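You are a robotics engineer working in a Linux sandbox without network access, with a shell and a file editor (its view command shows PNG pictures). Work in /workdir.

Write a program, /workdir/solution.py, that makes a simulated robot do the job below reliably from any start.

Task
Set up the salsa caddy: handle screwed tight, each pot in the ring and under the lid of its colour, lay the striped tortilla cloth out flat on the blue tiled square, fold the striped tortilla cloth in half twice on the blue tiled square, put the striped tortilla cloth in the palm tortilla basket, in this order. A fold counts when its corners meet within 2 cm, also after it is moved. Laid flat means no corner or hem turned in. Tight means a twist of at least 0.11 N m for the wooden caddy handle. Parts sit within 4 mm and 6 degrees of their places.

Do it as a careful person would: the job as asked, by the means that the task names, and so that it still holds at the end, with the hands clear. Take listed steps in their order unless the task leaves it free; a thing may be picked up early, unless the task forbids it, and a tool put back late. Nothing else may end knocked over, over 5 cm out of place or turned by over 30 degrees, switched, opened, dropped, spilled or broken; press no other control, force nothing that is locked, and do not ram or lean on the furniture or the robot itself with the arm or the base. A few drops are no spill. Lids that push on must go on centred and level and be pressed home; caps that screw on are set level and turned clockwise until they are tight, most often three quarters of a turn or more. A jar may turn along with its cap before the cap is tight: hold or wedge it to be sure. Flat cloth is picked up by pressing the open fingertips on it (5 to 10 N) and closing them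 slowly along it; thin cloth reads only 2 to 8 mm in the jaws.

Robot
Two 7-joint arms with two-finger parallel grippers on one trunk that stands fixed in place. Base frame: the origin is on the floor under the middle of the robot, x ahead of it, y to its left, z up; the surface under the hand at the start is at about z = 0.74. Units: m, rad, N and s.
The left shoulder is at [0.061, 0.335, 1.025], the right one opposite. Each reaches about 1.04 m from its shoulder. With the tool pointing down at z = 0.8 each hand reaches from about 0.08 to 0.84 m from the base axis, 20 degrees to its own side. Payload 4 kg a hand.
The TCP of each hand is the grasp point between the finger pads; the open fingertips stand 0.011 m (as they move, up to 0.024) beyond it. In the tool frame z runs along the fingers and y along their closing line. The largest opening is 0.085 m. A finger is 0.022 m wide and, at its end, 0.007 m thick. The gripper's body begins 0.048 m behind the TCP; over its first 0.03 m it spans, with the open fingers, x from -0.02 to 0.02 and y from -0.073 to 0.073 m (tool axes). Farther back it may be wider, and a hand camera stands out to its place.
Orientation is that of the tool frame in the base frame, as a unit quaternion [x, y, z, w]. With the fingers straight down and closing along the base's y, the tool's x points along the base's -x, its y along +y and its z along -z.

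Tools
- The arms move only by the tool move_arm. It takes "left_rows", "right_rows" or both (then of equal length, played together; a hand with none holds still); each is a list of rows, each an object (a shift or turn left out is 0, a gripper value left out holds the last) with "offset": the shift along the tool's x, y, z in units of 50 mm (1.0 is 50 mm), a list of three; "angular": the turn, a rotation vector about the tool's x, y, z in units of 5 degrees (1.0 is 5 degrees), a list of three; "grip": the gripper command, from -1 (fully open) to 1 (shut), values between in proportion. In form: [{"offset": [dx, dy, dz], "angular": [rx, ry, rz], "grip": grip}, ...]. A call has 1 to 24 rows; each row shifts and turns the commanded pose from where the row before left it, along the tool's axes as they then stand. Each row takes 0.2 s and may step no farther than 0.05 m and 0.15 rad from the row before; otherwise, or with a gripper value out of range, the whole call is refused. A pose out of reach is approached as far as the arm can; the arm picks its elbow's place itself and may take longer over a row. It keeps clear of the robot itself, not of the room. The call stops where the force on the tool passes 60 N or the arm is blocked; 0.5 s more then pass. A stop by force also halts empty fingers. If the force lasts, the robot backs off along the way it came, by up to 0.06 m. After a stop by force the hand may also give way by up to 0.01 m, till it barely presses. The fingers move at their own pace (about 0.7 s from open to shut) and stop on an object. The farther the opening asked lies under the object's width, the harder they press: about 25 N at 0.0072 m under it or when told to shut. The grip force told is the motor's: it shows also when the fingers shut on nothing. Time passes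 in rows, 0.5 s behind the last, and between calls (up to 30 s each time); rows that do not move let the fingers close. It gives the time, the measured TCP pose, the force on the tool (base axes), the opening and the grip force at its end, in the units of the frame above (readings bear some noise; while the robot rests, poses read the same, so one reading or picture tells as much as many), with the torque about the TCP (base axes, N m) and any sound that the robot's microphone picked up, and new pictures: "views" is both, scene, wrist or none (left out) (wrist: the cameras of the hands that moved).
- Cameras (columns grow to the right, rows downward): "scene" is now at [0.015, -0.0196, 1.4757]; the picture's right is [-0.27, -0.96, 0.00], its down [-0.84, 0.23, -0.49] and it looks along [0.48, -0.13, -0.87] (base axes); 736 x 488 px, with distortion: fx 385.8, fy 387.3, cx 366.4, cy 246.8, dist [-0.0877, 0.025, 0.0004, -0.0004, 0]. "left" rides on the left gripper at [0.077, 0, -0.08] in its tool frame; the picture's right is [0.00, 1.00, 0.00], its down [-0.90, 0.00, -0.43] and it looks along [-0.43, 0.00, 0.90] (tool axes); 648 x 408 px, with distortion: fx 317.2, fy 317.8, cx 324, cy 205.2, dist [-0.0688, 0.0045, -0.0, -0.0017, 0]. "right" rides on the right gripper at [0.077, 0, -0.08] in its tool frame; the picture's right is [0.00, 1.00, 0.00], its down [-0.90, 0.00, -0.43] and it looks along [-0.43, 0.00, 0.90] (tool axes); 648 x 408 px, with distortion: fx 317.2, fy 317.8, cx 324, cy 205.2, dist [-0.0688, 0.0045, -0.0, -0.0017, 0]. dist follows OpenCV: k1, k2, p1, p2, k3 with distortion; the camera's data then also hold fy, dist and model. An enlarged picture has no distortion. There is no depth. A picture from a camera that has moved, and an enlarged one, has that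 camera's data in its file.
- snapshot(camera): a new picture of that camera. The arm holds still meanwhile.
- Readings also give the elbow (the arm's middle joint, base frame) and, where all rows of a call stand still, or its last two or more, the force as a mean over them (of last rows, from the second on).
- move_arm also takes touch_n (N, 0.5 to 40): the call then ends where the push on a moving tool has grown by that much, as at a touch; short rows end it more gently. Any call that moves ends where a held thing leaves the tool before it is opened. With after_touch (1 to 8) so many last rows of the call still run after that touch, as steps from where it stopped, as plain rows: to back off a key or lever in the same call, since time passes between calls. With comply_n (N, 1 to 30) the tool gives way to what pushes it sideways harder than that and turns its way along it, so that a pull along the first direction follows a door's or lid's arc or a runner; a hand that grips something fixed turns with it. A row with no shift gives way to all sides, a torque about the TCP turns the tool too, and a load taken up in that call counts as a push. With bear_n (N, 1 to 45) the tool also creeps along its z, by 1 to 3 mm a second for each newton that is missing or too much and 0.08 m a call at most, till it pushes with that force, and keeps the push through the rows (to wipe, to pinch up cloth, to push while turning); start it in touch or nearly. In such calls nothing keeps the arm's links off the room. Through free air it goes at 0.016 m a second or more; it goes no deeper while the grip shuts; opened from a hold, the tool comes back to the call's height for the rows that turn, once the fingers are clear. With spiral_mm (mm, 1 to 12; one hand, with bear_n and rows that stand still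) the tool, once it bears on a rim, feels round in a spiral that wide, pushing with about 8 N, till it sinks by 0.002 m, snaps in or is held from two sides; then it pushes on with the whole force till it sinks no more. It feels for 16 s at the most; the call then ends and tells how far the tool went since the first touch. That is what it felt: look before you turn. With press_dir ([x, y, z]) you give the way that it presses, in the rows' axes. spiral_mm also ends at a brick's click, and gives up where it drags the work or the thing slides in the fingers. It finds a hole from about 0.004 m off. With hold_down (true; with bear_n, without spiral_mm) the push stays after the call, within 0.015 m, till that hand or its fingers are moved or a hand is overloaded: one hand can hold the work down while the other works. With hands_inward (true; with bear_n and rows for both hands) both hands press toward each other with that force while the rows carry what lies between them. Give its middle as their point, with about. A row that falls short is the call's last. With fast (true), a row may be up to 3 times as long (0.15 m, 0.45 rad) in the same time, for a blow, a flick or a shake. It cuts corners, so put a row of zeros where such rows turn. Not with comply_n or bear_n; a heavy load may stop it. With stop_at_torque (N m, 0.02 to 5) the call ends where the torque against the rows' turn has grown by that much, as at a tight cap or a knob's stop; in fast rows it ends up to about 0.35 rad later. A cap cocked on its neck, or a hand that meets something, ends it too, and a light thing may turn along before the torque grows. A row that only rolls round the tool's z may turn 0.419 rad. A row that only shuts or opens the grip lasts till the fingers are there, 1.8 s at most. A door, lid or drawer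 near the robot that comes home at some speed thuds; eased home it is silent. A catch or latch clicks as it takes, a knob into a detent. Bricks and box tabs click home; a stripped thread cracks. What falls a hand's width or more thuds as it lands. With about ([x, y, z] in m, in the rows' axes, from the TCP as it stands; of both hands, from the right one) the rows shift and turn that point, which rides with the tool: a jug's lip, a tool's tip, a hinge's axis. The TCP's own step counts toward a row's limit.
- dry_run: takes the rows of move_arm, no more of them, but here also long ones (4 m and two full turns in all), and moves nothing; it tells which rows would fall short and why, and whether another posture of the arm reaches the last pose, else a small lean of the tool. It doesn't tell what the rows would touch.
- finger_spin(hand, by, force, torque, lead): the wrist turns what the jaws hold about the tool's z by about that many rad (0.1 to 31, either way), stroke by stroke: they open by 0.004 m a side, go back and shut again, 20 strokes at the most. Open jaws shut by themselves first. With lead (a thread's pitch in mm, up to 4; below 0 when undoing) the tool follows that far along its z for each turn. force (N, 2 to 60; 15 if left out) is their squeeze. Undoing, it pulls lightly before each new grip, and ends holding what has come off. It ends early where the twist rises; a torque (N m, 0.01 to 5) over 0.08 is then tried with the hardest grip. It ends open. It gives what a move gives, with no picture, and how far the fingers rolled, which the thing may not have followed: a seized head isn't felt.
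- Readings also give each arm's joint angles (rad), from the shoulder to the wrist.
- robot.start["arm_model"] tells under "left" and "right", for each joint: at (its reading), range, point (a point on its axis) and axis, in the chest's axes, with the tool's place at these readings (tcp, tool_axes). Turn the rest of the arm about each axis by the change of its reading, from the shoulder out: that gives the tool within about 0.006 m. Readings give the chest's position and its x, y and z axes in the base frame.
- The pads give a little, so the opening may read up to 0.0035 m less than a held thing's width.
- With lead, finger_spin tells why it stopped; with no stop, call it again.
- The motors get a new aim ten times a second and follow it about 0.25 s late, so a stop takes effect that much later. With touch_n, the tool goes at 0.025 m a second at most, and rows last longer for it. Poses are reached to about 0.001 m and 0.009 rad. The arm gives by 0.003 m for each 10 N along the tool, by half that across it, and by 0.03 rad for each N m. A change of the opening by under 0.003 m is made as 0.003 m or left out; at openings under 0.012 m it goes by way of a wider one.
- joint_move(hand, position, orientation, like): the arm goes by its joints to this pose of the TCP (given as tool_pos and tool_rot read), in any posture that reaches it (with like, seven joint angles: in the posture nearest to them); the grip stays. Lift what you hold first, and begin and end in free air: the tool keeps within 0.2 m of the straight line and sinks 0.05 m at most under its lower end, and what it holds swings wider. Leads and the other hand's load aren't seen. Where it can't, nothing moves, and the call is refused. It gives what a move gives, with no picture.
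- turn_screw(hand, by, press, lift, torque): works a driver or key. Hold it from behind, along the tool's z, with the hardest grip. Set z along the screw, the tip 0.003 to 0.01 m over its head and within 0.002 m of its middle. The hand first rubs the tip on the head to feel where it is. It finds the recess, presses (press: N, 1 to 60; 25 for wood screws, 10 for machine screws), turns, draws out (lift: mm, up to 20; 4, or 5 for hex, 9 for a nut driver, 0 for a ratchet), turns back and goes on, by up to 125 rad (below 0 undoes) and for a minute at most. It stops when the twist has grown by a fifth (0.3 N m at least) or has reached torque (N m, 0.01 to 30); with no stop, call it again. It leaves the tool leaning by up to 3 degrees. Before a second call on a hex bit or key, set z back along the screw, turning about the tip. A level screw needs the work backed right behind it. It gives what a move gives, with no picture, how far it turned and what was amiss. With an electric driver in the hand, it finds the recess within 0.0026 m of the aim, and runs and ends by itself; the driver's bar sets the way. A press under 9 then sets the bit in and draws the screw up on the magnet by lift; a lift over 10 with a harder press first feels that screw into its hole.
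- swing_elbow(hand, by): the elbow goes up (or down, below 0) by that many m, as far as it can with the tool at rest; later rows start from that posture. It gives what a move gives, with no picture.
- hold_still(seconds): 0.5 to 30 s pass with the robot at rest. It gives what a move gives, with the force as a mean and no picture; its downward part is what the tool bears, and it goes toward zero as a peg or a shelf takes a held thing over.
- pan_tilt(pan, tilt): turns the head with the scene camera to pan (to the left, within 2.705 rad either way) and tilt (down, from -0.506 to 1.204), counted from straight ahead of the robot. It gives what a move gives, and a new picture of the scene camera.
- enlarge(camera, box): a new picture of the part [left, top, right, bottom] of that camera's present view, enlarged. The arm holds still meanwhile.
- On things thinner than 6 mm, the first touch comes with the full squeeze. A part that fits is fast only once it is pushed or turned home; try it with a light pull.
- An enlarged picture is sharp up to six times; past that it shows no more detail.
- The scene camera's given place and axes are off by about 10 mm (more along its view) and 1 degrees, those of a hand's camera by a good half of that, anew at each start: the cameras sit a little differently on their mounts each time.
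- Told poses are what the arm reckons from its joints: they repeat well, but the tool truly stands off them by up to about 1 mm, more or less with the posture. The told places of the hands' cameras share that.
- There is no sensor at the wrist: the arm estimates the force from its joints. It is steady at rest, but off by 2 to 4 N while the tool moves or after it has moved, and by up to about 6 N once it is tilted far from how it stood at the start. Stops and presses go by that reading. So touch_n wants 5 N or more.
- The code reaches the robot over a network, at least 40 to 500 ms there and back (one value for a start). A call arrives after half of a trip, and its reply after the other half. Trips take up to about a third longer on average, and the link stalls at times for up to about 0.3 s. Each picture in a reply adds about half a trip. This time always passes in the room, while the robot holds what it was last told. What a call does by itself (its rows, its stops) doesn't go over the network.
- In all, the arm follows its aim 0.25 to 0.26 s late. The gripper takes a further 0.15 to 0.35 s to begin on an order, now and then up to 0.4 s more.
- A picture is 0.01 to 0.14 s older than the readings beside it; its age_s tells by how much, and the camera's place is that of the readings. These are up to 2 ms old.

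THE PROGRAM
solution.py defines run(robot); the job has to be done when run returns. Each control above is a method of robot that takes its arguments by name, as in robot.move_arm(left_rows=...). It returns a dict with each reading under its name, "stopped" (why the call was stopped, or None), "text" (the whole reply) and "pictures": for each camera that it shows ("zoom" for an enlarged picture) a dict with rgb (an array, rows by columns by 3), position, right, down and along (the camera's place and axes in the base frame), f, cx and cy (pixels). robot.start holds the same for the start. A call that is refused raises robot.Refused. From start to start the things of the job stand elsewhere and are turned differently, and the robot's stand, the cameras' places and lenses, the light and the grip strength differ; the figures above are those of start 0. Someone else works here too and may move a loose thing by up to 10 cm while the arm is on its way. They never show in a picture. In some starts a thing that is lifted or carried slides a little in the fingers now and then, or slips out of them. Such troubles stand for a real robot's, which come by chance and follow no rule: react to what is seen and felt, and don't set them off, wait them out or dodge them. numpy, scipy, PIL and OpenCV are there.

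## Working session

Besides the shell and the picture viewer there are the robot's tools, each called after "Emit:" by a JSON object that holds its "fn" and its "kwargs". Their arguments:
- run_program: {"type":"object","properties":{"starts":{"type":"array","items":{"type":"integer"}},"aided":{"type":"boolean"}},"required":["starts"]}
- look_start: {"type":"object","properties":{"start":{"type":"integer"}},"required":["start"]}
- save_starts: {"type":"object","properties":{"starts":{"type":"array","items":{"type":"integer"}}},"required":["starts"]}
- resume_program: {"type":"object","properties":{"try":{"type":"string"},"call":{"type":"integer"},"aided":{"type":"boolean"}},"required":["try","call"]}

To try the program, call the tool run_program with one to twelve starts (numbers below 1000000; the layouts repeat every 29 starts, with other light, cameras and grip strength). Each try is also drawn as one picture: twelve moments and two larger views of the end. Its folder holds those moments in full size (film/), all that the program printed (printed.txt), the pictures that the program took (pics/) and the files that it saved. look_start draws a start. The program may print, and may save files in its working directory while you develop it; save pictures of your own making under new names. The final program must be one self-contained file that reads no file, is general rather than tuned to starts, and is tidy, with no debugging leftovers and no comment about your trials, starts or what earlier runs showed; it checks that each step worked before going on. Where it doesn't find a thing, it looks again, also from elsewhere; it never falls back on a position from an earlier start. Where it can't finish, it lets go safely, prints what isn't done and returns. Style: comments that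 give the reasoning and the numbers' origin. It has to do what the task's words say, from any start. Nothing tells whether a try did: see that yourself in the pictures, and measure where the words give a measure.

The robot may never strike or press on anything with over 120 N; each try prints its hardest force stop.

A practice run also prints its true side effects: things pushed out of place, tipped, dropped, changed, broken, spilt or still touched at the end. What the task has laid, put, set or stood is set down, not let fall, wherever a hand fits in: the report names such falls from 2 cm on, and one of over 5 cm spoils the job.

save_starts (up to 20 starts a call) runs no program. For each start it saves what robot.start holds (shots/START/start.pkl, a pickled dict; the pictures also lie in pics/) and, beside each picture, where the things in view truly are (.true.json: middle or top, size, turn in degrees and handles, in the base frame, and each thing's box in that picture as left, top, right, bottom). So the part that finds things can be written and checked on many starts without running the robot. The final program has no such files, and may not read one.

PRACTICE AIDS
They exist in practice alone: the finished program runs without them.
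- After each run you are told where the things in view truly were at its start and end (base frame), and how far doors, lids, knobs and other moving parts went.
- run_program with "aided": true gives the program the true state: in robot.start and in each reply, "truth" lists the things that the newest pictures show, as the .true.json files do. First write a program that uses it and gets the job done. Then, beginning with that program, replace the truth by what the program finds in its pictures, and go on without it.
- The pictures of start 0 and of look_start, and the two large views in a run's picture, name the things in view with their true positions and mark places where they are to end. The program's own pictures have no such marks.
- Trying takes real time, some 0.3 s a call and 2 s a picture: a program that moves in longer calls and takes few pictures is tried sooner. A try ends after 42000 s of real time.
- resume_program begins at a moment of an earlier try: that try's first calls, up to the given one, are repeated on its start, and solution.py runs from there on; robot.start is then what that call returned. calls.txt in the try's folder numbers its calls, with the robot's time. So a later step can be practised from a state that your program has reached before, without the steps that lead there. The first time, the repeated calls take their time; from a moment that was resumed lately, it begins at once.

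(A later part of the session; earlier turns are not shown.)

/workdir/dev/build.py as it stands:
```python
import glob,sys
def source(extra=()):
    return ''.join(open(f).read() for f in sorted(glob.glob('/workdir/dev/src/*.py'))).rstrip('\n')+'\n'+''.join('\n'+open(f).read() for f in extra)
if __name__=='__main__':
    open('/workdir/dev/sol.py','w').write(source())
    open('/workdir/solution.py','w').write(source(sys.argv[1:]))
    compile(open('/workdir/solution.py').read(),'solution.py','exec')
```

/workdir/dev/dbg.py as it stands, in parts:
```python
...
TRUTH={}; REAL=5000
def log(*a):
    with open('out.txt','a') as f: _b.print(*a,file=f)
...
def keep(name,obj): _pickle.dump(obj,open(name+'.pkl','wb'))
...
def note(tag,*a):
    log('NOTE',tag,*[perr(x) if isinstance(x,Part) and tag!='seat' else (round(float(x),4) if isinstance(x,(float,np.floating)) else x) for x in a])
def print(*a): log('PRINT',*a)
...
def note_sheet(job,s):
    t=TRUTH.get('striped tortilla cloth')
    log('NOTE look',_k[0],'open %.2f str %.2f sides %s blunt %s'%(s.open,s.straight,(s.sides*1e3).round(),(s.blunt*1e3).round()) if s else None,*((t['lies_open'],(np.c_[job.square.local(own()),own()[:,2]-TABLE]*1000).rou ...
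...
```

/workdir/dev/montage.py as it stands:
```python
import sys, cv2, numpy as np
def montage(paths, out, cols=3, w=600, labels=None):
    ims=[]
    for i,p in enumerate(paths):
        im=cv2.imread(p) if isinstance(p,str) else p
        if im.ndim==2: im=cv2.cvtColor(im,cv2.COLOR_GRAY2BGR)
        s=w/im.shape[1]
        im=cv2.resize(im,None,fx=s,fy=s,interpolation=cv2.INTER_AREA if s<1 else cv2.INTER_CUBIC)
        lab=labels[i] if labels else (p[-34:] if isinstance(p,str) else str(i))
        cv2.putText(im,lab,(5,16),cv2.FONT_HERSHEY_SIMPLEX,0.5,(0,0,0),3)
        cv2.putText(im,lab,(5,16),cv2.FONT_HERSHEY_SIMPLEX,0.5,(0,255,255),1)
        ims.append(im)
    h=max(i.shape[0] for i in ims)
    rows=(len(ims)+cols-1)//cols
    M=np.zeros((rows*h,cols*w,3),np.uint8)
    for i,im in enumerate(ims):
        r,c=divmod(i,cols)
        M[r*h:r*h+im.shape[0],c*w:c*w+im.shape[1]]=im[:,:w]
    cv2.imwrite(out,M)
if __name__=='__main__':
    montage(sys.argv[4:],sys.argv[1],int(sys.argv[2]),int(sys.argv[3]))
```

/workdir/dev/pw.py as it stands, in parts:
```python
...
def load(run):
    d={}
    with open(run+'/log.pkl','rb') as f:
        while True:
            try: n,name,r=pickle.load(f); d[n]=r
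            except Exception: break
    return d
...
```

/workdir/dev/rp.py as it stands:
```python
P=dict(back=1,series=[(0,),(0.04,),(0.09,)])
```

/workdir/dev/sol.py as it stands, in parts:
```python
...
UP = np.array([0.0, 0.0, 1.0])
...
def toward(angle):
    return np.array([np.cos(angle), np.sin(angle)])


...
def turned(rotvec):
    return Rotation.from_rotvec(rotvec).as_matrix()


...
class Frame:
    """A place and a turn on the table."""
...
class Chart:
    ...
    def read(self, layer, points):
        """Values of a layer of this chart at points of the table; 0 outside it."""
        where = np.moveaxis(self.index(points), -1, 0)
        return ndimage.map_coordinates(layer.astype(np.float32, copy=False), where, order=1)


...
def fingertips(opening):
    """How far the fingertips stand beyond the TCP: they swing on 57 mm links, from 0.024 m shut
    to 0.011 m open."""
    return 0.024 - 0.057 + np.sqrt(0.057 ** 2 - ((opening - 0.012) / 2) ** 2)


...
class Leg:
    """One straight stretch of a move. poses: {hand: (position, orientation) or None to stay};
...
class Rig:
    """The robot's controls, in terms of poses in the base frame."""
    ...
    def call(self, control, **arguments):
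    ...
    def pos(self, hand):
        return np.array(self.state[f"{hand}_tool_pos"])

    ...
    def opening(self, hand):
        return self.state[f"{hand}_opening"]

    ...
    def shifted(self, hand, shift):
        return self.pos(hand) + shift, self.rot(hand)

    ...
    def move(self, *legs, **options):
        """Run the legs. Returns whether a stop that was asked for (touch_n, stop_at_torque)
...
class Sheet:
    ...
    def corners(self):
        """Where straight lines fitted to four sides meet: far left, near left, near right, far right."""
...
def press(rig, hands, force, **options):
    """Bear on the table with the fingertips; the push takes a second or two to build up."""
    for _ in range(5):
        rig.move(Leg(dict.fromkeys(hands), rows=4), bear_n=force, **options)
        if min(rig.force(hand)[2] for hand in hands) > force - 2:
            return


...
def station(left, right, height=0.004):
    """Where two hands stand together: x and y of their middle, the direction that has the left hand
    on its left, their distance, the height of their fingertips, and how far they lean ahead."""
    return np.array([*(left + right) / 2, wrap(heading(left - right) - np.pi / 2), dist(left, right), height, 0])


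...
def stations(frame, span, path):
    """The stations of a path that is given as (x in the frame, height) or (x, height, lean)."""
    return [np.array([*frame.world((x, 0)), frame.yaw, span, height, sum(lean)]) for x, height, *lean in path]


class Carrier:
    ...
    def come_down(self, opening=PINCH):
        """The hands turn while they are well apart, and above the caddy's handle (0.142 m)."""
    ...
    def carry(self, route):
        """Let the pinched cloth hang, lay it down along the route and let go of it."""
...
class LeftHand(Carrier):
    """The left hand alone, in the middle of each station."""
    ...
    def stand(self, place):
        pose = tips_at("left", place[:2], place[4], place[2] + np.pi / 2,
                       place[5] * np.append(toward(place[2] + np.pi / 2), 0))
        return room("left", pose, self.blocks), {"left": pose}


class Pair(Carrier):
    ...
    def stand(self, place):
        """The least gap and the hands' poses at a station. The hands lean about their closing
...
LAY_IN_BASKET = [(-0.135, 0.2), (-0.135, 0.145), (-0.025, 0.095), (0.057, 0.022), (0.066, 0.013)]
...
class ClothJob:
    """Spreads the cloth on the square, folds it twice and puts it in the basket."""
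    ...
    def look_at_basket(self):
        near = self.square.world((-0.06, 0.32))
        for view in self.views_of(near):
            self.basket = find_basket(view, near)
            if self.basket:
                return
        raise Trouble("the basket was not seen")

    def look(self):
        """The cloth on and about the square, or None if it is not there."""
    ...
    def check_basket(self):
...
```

View /workdir/view/a.png

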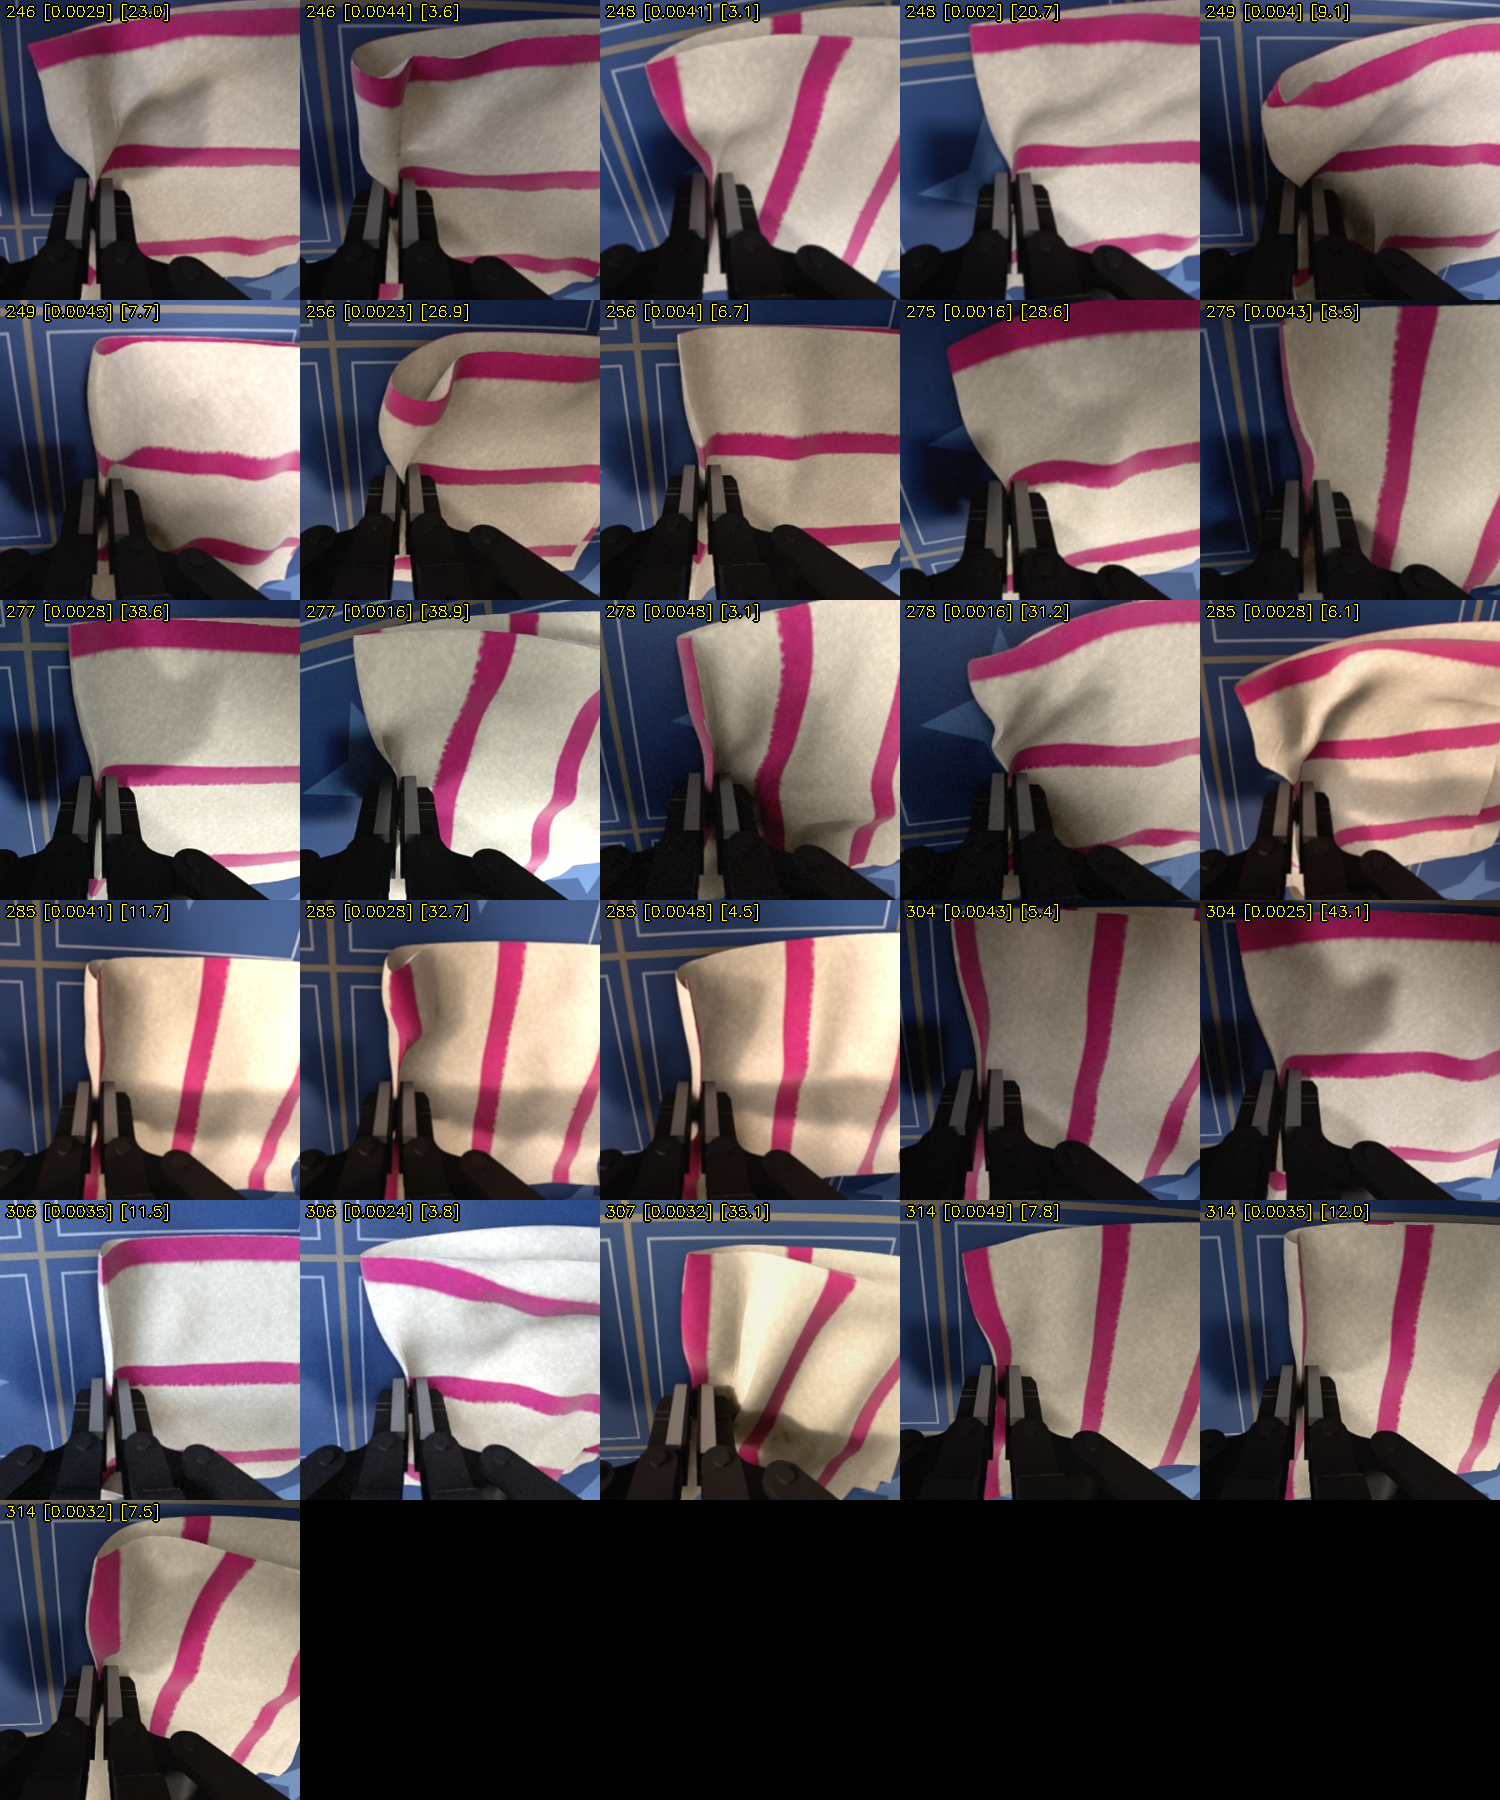

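```bash
cd /workdir/dev; sed -n '1,135p' src/20_motion.py; grep -n "def fingertips" -A6 src/00_head.py; grep -n "def pointing_down" -A8 src/00_head.py; for s in 278:7 285:9 248:12 246:12 249:14; do grep -B3 "NOTE look ${s#*:} " /workdir/runs/123_start${s%:*}/out.txt | cut -c1-45 | tr '\n' ' '; echo; done; sed -n '125,135p' /workdir/runs/123_start278/calls.txt | cut -c1-100
```

```text
# ---------------------------------------------------------------- arms

OPEN = 0.085                # largest opening of a gripper
ROW_TIME = 0.2
CAMERA_AT = np.array([0.077, 0.0, -0.08])       # a hand's camera, in its tool frame
SHOULDER = {hand: np.array([0.06, 0.33 * SIDE[hand], 1.025]) for hand in HANDS}
WRIST_BACK = 0.31           # from the TCP back to the wrist's bend (arm_model)
WRIST_RANGE = (0.26, 0.725)     # from the shoulder: the elbow's ends give 0.243 and 0.735


def pointing_down(yaw, lean=(0, 0, 0)):
    """Tool orientation with the fingers down and closing across the direction `yaw`. The camera
    stands on the side opposite to `yaw` and looks that way. `lean` is a further rotation vector."""
    return turned(lean) @ turned(yaw * UP) @ np.diag([-1.0, 1.0, -1.0])


def fingertips(opening):
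    """How far the fingertips stand beyond the TCP: they swing on 57 mm links, from 0.024 m shut
    to 0.011 m open."""
    return 0.024 - 0.057 + np.sqrt(0.057 ** 2 - ((opening - 0.012) / 2) ** 2)


def yaw_and_lean(rot):
    lean = swing(-UP, rot[:, 2])
    return heading(-(turned(-lean) @ rot)[:, 0]), lean


def wrist_turn(hand, pos, yaw):
    """About how far from the middle of its range (+-3.05) the last joint stands at this yaw."""
    return wrap(yaw - np.pi - heading(np.asarray(pos)[:2] - SHOULDER[hand][:2]))


def within_reach(hand, place, rot, carried=(0, 0, 0), level_jaws=False):
    """The pose that has the tool's point `carried` at `place`, leaning from `rot` only as far as
    the arm's reach demands. With level_jaws it leans about the closing line, so that both
    fingertips stay at one height."""
    axis = rot[:, 1] if level_jaws else unit(np.cross(place - SHOULDER[hand], UP))
    angles = np.arange(-90, 91) * 0.01
    rots = turned(angles[:, None] * axis) @ rot
    reach = np.linalg.norm(place - rots @ np.add(carried, (0, 0, WRIST_BACK)) - SHOULDER[hand], axis=1)
    best = rots[np.argmin(1000 * np.abs(reach - np.clip(reach, *WRIST_RANGE)) + np.abs(angles))]
    return place - best @ carried, best


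def reaching(hand, pos, yaw, lean=(0, 0, 0)):
    return within_reach(hand, pos, pointing_down(yaw, lean))


def looking(hand, eye, yaw=np.pi, lean=(0, 0, 0)):
    """The pose that puts the hand's camera at `eye`. Tipped by 0.25 rad, the part of its picture
    that the fingers leave free is centred on what lies straight below; `lean` turns it from there."""
    return within_reach(hand, eye, pointing_down(yaw, lean) @ turned([0, 0.25, 0]), CAMERA_AT)


class Leg:
    """One straight stretch of a move. poses: {hand: (position, orientation) or None to stay};
    opening: of those hands' jaws, set at once, or (from, to) to go there evenly."""

    def __init__(self, poses, speed=0.22, opening=None, rows=1):
        self.poses, self.speed, self.opening, self.rows = poses, speed, opening, rows


class Rig:
    """The robot's controls, in terms of poses in the base frame."""

    def __init__(self, robot):
        self.robot, self.state = robot, robot.start
        self.mounts = {camera: np.zeros(6) for camera in ("scene",) + HANDS}
        self.head = robot.start["pictures"].get("scene")

    def call(self, control, **arguments):
        try:
            reply = getattr(self.robot, control)(**arguments)
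        except self.robot.Refused as refusal:
            raise Trouble(f"{control} was refused: {refusal}") from None
        if "left_tool_pos" in reply:
            self.state = reply
        return reply

    def pos(self, hand):
        return np.array(self.state[f"{hand}_tool_pos"])

    def rot(self, hand):
        return Rotation.from_quat(self.state[f"{hand}_tool_rot"]).as_matrix()

    def opening(self, hand):
        return self.state[f"{hand}_opening"]

    def force(self, hand):
        return np.array(self.state.get(f"{hand}_mean force", self.state[f"{hand}_ft_force"]))

    def shifted(self, hand, shift):
        return self.pos(hand) + shift, self.rot(hand)

    def raised(self, hand, height):
        """The present pose, moved up to `height` over the table if it is lower."""
        return self.shifted(hand, UP * max(0.0, TABLE + height - self.pos(hand)[2]))

    def rows(self, legs):
        """The rows of move_arm for these legs. Position, yaw and lean change evenly, and the yaw
        goes the way round that stays within the last joint's range."""
        hands = [hand for hand in HANDS if any(hand in leg.poses for leg in legs)]
        rows, now = {hand: [] for hand in hands}, {}
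        for hand in hands:
            pos, (yaw, lean) = self.pos(hand), yaw_and_lean(self.rot(hand))
            by_joint = np.pi + heading(pos - SHOULDER[hand]) - SIDE[hand] * self.state[f"{hand}_joint angles"][6]
            now[hand] = np.concatenate([pos, [by_joint + wrap(yaw - by_joint)], lean])
        for leg in legs:
            goal, count = dict(now), leg.rows
            for hand, pose in leg.poses.items():
                if pose is None:
                    continue
                yaw, lean = yaw_and_lean(pose[1])
                middle = np.pi + heading(pose[0] - SHOULDER[hand])
                yaw = now[hand][3] + wrap(yaw - now[hand][3])
                if abs(yaw - middle) > np.pi and abs(yaw - now[hand][3]) > 0.3:
                    yaw = middle + wrap(yaw - middle)
                goal[hand] = np.concatenate([pose[0], [yaw], lean])
                change = goal[hand] - now[hand]
                # The wrist keeps to the speed too: a quick lean swings the elbow, and the tool strays.
                way = max(np.linalg.norm(change[:3]), WRIST_BACK * np.linalg.norm(change[4:]))
                count = max(count, way / (leg.speed * ROW_TIME), np.linalg.norm(change[3:]) / 0.13)     # 0.15 rad is allowed
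            count = int(np.ceil(count))
            for hand in hands:
                steps = np.linspace(now[hand], goal[hand], count + 1)
                for number, (a, b) in enumerate(zip(steps, steps[1:]), 1):
                    rot = pointing_down(a[3], a[4:])
                    row = {"offset": (rot.T @ (b[:3] - a[:3]) / 0.05).tolist(),
                           "angular": (rotvec_of(rot.T @ pointing_down(b[3], b[4:])) / np.radians(5)).tolist()}
                    if leg.opening is not None and hand in leg.poses:
                        first, last = np.broadcast_to(leg.opening, 2)
                        width = first + (last - first) * number / count
                        row["grip"] = float(np.clip(1 - 2 * width / OPEN, -1, 1))
                    rows[hand].append(row)
            now = goal
NOTE act fold_second   #145 move_arm t=344.7 real=1046  l[13] p=[0   #146 enlarge scene NOTE look 7 open 0.26 str 0.93 sides [153. 15 
NOTE act fold_second   #157 move_arm t=353.0 real=1061  l[13] p=[0   #158 enlarge scene NOTE look 9 open 0.26 str 0.91 sides [153. 15 
NOTE act fold_second   #208 move_arm t=491.1 real=1219  l[13] p=[0   #209 enlarge scene NOTE look 12 open 0.26 str 0.93 sides [152. 1 
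NOTE act fold_second   #196 move_arm t=447.5 real=1181  l[13] p=[0   #197 enlarge scene NOTE look 12 open 0.26 str 0.94 sides [151. 1 
NOTE act fold_second   #231 move_arm t=533.8 real=1379  l[13] p=[0   #232 enlarge scene NOTE look 14 open 0.25 str 0.92 sides [151. 1 
125 291.3 s move_arm
126 294.1 s joint_move
127 294.2 s enlarge
128 300.1 s move_arm
129 301.5 s move_arm
130 302.9 s move_arm
131 304.4 s move_arm
132 318.2 s move_arm
133 319.4 s move_arm
134 320.4 s move_arm
135 320.5 s snapshot
```

```bash
cd /workdir/dev; cat > /tmp/c.py <<'E'
import pickle,sys
c,y,m,T=pickle.load(open('/workdir/runs/%s/cal.pkl'%sys.argv[1],'rb'))
print('CALS=',[(c.tolist(),float(y),{k:v.tolist() for k,v in m.items()},[0,0])]); print('CADDY=',T['stone caddy base']['centre'][:2])
E
cp /tmp/c.py calof.py; cat > r4.py <<'E'
PEEK=True
def shot(rig): rig.call('enlarge',camera='left',box=[234,150,414,330])
def trial(self,sheet,stages,bite=.027,lean=.06,force=7.5,side=0):
    rig=self.rig; opening=bite+.018
    start=station(*sheet.corners[[0,3]]); ahead=toward(start[2]); start[:2]+=(opening/2-bite)*ahead+side*toward(start[2]+np.pi/2); start[5]=lean
    hand=LeftHand(rig,self.blocks,start); hand.come_down(opening)
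    press(rig,['left'],force); shot(rig)
    axis=np.append(toward(start[2]+np.pi/2),0); rot0=hand.stand(start)[1]['left'][1]; a3=np.append(ahead,0)
    def tip(rot,w): return rot@np.array([0,-np.sign(rot0[:,1]@a3)*(w/2+.003),fingertips(.02)])
    pivot=hand.stand(start)[1]['left'][0]+tip(rot0,opening)
    for w,l,up,bear in stages:
        now=rig.opening('left'); pivot[2]=(rig.pos('left')+tip(rig.rot('left'),now))[2]+up
        rot=turned((l-lean)*axis)@rot0
        with contextlib.suppress(Slipped):
            rig.move(Leg({'left':(pivot-tip(rot,now if w is None else w),rot)},0.1,opening=None if w is None else (now,w),rows=2 if w is None else max(1,(now-w)/.0041)),**({'bear_n':bear} if bear else {}))
        shot(rig)
    w=rig.opening('left'); creep=-a3*(0.013-0.003)/2
    with contextlib.suppress(Slipped):
        rig.move(*(Leg({'left':rig.shifted('left',s)},opening=o,rows=r) for s,o,r in ((0.0025*UP,None,1),(0.0035*UP+creep,0.005,3),(0.005*UP+creep,0,4))))
    shot(rig); note('pinch',[rig.opening('left')])
    return hand
def run(robot):
    rig=Rig(robot); rig.head=rig.call('snapshot',camera='scene')['pictures']['scene']
    c,y,m,b=CALS[0]; sq=Frame(c,y); rig.mounts={k:np.array(v) for k,v in m.items()}
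    keep('cal',(sq.centre,sq.yaw,rig.mounts,TRUTH)); log('P',P)
    try:
        c=ClothJob(rig,sq,np.array(CADDY))
        sheet=c.look(); c.look_at_basket(); note_sheet(c,sheet)
        go=P.pop('go',0); hand=trial(c,sheet,**P)
        if go:
            hand.carry(stations(c.basket.frame,0,LAY_IN_BASKET)); c.check_basket()
    except Exception: log(_tb.format_exc())
E
cat > mk4.sh <<'E'
#!/bin/bash
cd /workdir/dev; python3 calof.py $1 > rp.py; echo "P=dict($2)" >> rp.py; python3 build.py dbg.py ${R:-r4.py} rp.py
E
chmod +x mk4.sh; cat > z4.py <<'E'
import sys,glob,cv2,re
from montage import montage
ims=[];L=[]
for g in sys.argv[1:]:
    run=glob.glob('/workdir/runs/'+g+'*')[0]; T=open(run+'/out.txt').read().split('\n')
    S=[i for i,l in enumerate(T) if 'enlarge left' in l]; P=sorted(glob.glob(run+'/pics/*zoom*.png'),key=lambda p:int(p.split('/')[-1].split('_')[0]))[-len(S):]
    for i,p in zip(S,P):
        ims.append(cv2.resize(cv2.imread(p),(300,300))); L.append(g+re.search(r' o=\S+ g=\S+',T[i-1]).group(0)); print(re.sub(r't=.*?real=\d+|Mz=\S+|q7.*?\]','',T[i-1]))
    print('\n'.join(l[:200] for l in T if not l.startswith(('  #','NOTE pair','NOTE b'))))
montage(ims,'../view/a.png',6,300,L)
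E
./mk4.sh 123_start278 "stages=[(.022,.06,0,7.5),(None,-.17,0,7.5),(.017,-.17,0,7.5),(.013,0,0,7.5)]"; grep -n -A1 " 344.7 s" /workdir/runs/123_start278/calls.txt; ls /workdir/runs/123_start278/pics | sed -n 8,10p
```

```text
145:145 344.7 s move_arm
146-146 344.8 s enlarge
005_scene.png
006_scene.json
006_scene.png
```

Emit:
{"fn": "resume_program", "kwargs": {"try": "123_start278", "call": 145, "aided": true}}

```text
start 278: the program ran to its end; ended at 366 s after 21 calls; force stops 0; side effects: tortilla cloth is still touched; picture: runs/124_start278/film.png
truly, at the start (base frame, m): stone caddy base middle [0.546, -0.374, 0.756], turned 176.0 degrees; red salsa pot middle [0.387, -0.33, 0.769], turned 163.0 degrees; red pot lid middle [0.286, -0.434, 0.763], turned -91.0 degrees; green salsa pot middle [0.366, -0.435, 0.769], turned -91.0 degrees; green pot lid middle [0.279, -0.573, 0.763], turned -56.0 degrees; white cream pot middle [0.365, -0.513, 0.769], turned -91.0 degrees; white pot lid middle [0.283, -0.349, 0.763], turned -58.0 degrees; wooden caddy handle middle [0.355, -0.591, 0.81], turned -91.0 degrees; striped tortilla cloth middle [0.617, 0.272, 0.758], its own corners [[0.746, 0.277, 0.743], [0.654, 0.31, 0.741], [0.538, 0.228, 0.741], [0.678, 0.244, 0.774]], 20% lying open; blue tiled square top [0.415, -0.12, 0.74], turned 90.0 degrees; tortilla basket top [0.332, 0.186, 0.745], turned -96.0 degrees; palm tortilla basket middle [0.332, 0.186, 0.76], turned -96.0 degrees; purple prep board middle [0.326, -0.471, 0.744], turned -91.0 degrees; caddy leaflet middle [0.814, -0.194, 0.873], turned -81.0 degrees
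truly, at the end (base frame, m): stone caddy base middle [0.546, -0.374, 0.756], turned 176.0 degrees; red salsa pot middle [0.387, -0.33, 0.769], turned 163.0 degrees; red pot lid middle [0.286, -0.434, 0.763], turned -91.0 degrees; green salsa pot middle [0.366, -0.435, 0.769], turned -91.0 degrees; green pot lid middle [0.279, -0.573, 0.763], turned -56.0 degrees; white cream pot middle [0.365, -0.513, 0.769], turned -91.0 degrees; white pot lid middle [0.283, -0.349, 0.763], turned -58.0 degrees; wooden caddy handle middle [0.355, -0.591, 0.81], turned -91.0 degrees; striped tortilla cloth middle [0.385, -0.09, 0.744], its own corners [[0.313, -0.024, 0.743], [0.324, -0.017, 0.741], [0.313, -0.019, 0.742], [0.311, -0.029, 0.741]], 24% lying open; blue tiled square top [0.415, -0.12, 0.74], turned 90.0 degrees; tortilla basket top [0.332, 0.186, 0.745], turned -96.0 degrees; palm tortilla basket middle [0.332, 0.186, 0.76], turned -96.0 degrees; purple prep board middle [0.326, -0.471, 0.744], turned -91.0 degrees; caddy leaflet middle [0.814, -0.194, 0.873], turned -81.0 degrees
```

```bash
cd /workdir/dev; timeout 60 python3 z4.py 124
```

```text
  #10 move_arm  {'bear_n': 7.5} l[4] p=[0.4722, -0.0979, 0.763] F=[-1.4, -0.3, 7.4]  o=0.0451 g=1.1   
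  #12 move_arm  {'bear_n': 7.5} l[6] p=[0.4607, -0.0976, 0.765] F=[2.8, -2.0, 7.1]  o=0.0228 g=1.6   
  #14 move_arm  {'bear_n': 7.5} l[4] p=[0.4511, -0.0977, 0.7667] F=[0.6, -2.0, 7.0]  o=0.0232 g=1.9   
  #16 move_arm  {'bear_n': 7.5} l[2] p=[0.4517, -0.0978, 0.7676] F=[0.3, -2.1, 8.7]  o=0.0173 g=1.3   
  #18 move_arm  {'bear_n': 7.5} l[3] p=[0.4523, -0.0963, 0.7668] F=[0.1, -1.8, 6.9]  o=0.0139 g=2.9   
  #20 move_arm   l[8] p=[0.445, -0.0958, 0.7713] F=[-0.6, -1.7, 7.8]  o=0.0029 g=31.0   
P {'stages': [(0.022, 0.06, 0, 7.5), (None, -0.17, 0, 7.5), (0.017, -0.17, 0, 7.5), (0.013, 0, 0, 7.5)]}
NOTE look 1 open 0.26 str 0.93 sides [153. 153. 149. 143.] blunt [2. 5. 5. 2.] 0.27 [[-92, 95, 3], [-81, 102, 1], [-93, 100, 2], [-94, 90, 1]]
NOTE pinch [0.0029]
```

View /workdir/view/a.png

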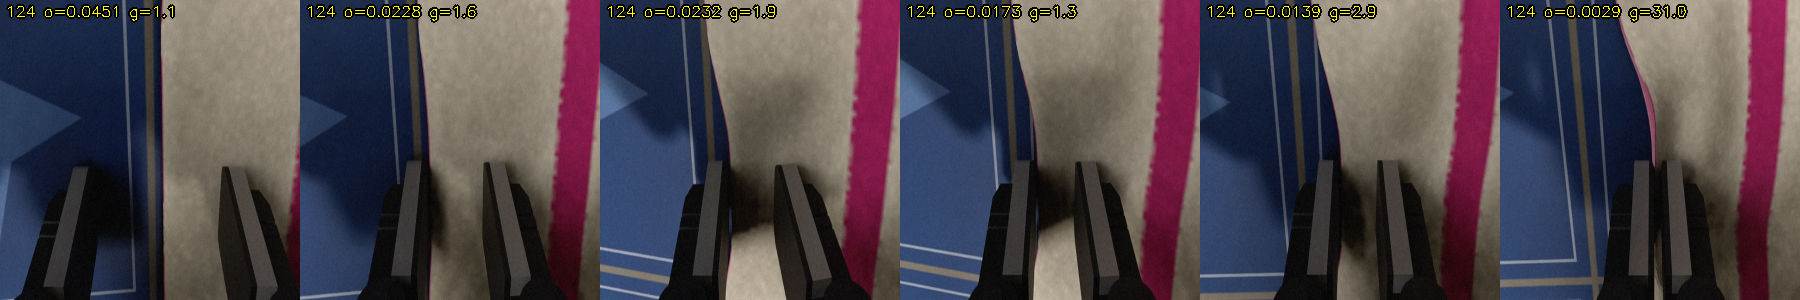

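```bash
cd /workdir/dev; ./mk4.sh 123_start278 "stages=[(.022,.06,0,7.5),(None,.06,0,7.5),(.017,.06,0,7.5),(.013,.06,0,7.5)]"
```

```text
(no output)
```

Emit:
{"fn": "resume_program", "kwargs": {"try": "123_start278", "call": 145, "aided": true}}

```text
start 278: the program ran to its end; ended at 366 s after 21 calls; force stops 0; side effects: tortilla cloth is still touched; picture: runs/125_start278/film.png
truly, at the start (base frame, m): stone caddy base middle [0.546, -0.374, 0.756], turned 176.0 degrees; red salsa pot middle [0.387, -0.33, 0.769], turned 163.0 degrees; red pot lid middle [0.286, -0.434, 0.763], turned -91.0 degrees; green salsa pot middle [0.366, -0.435, 0.769], turned -91.0 degrees; green pot lid middle [0.279, -0.573, 0.763], turned -56.0 degrees; white cream pot middle [0.365, -0.513, 0.769], turned -91.0 degrees; white pot lid middle [0.283, -0.349, 0.763], turned -58.0 degrees; wooden caddy handle middle [0.355, -0.591, 0.81], turned -91.0 degrees; striped tortilla cloth middle [0.617, 0.272, 0.758], its own corners [[0.746, 0.277, 0.743], [0.654, 0.31, 0.741], [0.538, 0.228, 0.741], [0.678, 0.244, 0.774]], 20% lying open; blue tiled square top [0.415, -0.12, 0.74], turned 90.0 degrees; tortilla basket top [0.332, 0.186, 0.745], turned -96.0 degrees; palm tortilla basket middle [0.332, 0.186, 0.76], turned -96.0 degrees; purple prep board middle [0.326, -0.471, 0.744], turned -91.0 degrees; caddy leaflet middle [0.814, -0.194, 0.873], turned -81.0 degrees
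truly, at the end (base frame, m): stone caddy base middle [0.546, -0.374, 0.756], turned 176.0 degrees; red salsa pot middle [0.387, -0.33, 0.769], turned 163.0 degrees; red pot lid middle [0.286, -0.434, 0.763], turned -91.0 degrees; green salsa pot middle [0.366, -0.435, 0.769], turned -91.0 degrees; green pot lid middle [0.279, -0.573, 0.763], turned -56.0 degrees; white cream pot middle [0.365, -0.513, 0.769], turned -91.0 degrees; white pot lid middle [0.283, -0.349, 0.763], turned -58.0 degrees; wooden caddy handle middle [0.355, -0.591, 0.81], turned -91.0 degrees; striped tortilla cloth middle [0.382, -0.091, 0.743], its own corners [[0.312, -0.025, 0.743], [0.322, -0.018, 0.741], [0.31, -0.02, 0.742], [0.309, -0.03, 0.741]], 25% lying open; blue tiled square top [0.415, -0.12, 0.74], turned 90.0 degrees; tortilla basket top [0.332, 0.186, 0.745], turned -96.0 degrees; palm tortilla basket middle [0.332, 0.186, 0.76], turned -96.0 degrees; purple prep board middle [0.326, -0.471, 0.744], turned -91.0 degrees; caddy leaflet middle [0.814, -0.194, 0.873], turned -81.0 degrees
```

```bash
cd /workdir/dev; ./mk4.sh 123_start278 "stages=[(.021,.06,0,7.5),(None,-.3,0,6),(.016,-.35,0,5),(.012,-.3,0,5)]"
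```

```text
(no output)
```

Emit:
{"fn": "resume_program", "kwargs": {"try": "123_start278", "call": 145, "aided": true}}

```text
start 278: the program ran to its end; ended at 367 s after 21 calls; force stops 0; side effects: tortilla cloth is still touched; picture: runs/126_start278/film.png
truly, at the start (base frame, m): stone caddy base middle [0.546, -0.374, 0.756], turned 176.0 degrees; red salsa pot middle [0.387, -0.33, 0.769], turned 163.0 degrees; red pot lid middle [0.286, -0.434, 0.763], turned -91.0 degrees; green salsa pot middle [0.366, -0.435, 0.769], turned -91.0 degrees; green pot lid middle [0.279, -0.573, 0.763], turned -56.0 degrees; white cream pot middle [0.365, -0.513, 0.769], turned -91.0 degrees; white pot lid middle [0.283, -0.349, 0.763], turned -58.0 degrees; wooden caddy handle middle [0.355, -0.591, 0.81], turned -91.0 degrees; striped tortilla cloth middle [0.617, 0.272, 0.758], its own corners [[0.746, 0.277, 0.743], [0.654, 0.31, 0.741], [0.538, 0.228, 0.741], [0.678, 0.244, 0.774]], 20% lying open; blue tiled square top [0.415, -0.12, 0.74], turned 90.0 degrees; tortilla basket top [0.332, 0.186, 0.745], turned -96.0 degrees; palm tortilla basket middle [0.332, 0.186, 0.76], turned -96.0 degrees; purple prep board middle [0.326, -0.471, 0.744], turned -91.0 degrees; caddy leaflet middle [0.814, -0.194, 0.873], turned -81.0 degrees
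truly, at the end (base frame, m): stone caddy base middle [0.546, -0.374, 0.756], turned 176.0 degrees; red salsa pot middle [0.387, -0.33, 0.769], turned 163.0 degrees; red pot lid middle [0.286, -0.434, 0.763], turned -91.0 degrees; green salsa pot middle [0.366, -0.435, 0.769], turned -91.0 degrees; green pot lid middle [0.279, -0.573, 0.763], turned -56.0 degrees; white cream pot middle [0.365, -0.513, 0.769], turned -91.0 degrees; white pot lid middle [0.283, -0.349, 0.763], turned -58.0 degrees; wooden caddy handle middle [0.355, -0.591, 0.81], turned -91.0 degrees; striped tortilla cloth middle [0.389, -0.093, 0.744], its own corners [[0.32, -0.025, 0.743], [0.333, -0.017, 0.741], [0.321, -0.02, 0.742], [0.319, -0.029, 0.741]], 23% lying open; blue tiled square top [0.415, -0.12, 0.74], turned 90.0 degrees; tortilla basket top [0.332, 0.186, 0.745], turned -96.0 degrees; palm tortilla basket middle [0.332, 0.186, 0.76], turned -96.0 degrees; purple prep board middle [0.326, -0.471, 0.744], turned -91.0 degrees; caddy leaflet middle [0.814, -0.194, 0.873], turned -81.0 degrees
```

```bash
cd /workdir/dev; timeout 60 python3 z4.py 125 126
```

```text
  #10 move_arm  {'bear_n': 7.5} l[4] p=[0.4722, -0.0985, 0.763] F=[-1.8, -0.4, 7.4]  o=0.0451 g=0.7   
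  #12 move_arm  {'bear_n': 7.5} l[6] p=[0.4606, -0.0983, 0.7651] F=[2.4, -1.4, 7.1]  o=0.0223 g=1.2   
  #14 move_arm  {'bear_n': 7.5} l[2] p=[0.4583, -0.0974, 0.7651] F=[2.5, -2.6, 7.6]  o=0.0228 g=1.4   
  #16 move_arm  {'bear_n': 7.5} l[2] p=[0.4561, -0.0966, 0.7657] F=[1.9, -2.6, 7.7]  o=0.0173 g=2.4   
  #18 move_arm  {'bear_n': 7.5} l[2] p=[0.454, -0.0965, 0.7659] F=[1.9, -2.3, 8.5]  o=0.0144 g=5.5   
  #20 move_arm   l[8] p=[0.4468, -0.0958, 0.7669] F=[1.1, -2.1, 4.1]  o=0.01 g=18.5   
P {'stages': [(0.022, 0.06, 0, 7.5), (None, 0.06, 0, 7.5), (0.017, 0.06, 0, 7.5), (0.013, 0.06, 0, 7.5)]}
NOTE look 1 open 0.26 str 0.93 sides [153. 153. 149. 143.] blunt [2. 5. 5. 2.] 0.27 [[-92, 95, 3], [-81, 102, 1], [-93, 100, 2], [-94, 90, 1]]
NOTE pinch [0.01]

  #10 move_arm  {'bear_n': 7.5} l[4] p=[0.4725, -0.0978, 0.7627] F=[-2.0, -0.3, 8.2]  o=0.0451 g=1.8   
  #12 move_arm  {'bear_n': 7.5} l[6] p=[0.4602, -0.0982, 0.7649] F=[1.9, -1.5, 7.1]  o=0.0221 g=1.7   
  #14 move_arm  {'bear_n': 6} l[6] p=[0.4471, -0.0963, 0.7675] F=[-0.4, -3.8, 5.3]  o=0.0223 g=0.1   
  #16 move_arm  {'bear_n': 5} l[2] p=[0.4451, -0.0964, 0.7679] F=[0.2, -2.0, 6.7]  o=0.0168 g=0.5   
  #18 move_arm  {'bear_n': 5} l[2] p=[0.4441, -0.0966, 0.7669] F=[-0.7, -0.7, 6.6]  o=0.012 g=0.3   
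  #20 move_arm   l[8] p=[0.438, -0.0966, 0.7679] F=[0.0, -2.1, 2.0]  o=0.0029 g=31.0   
P {'stages': [(0.021, 0.06, 0, 7.5), (None, -0.3, 0, 6), (0.016, -0.35, 0, 5), (0.012, -0.3, 0, 5)]}
NOTE look 1 open 0.26 str 0.93 sides [153. 153. 149. 143.] blunt [2. 5. 5. 2.] 0.27 [[-92, 95, 3], [-81, 102, 1], [-93, 100, 2], [-94, 90, 1]]
NOTE pinch [0.0029]
```

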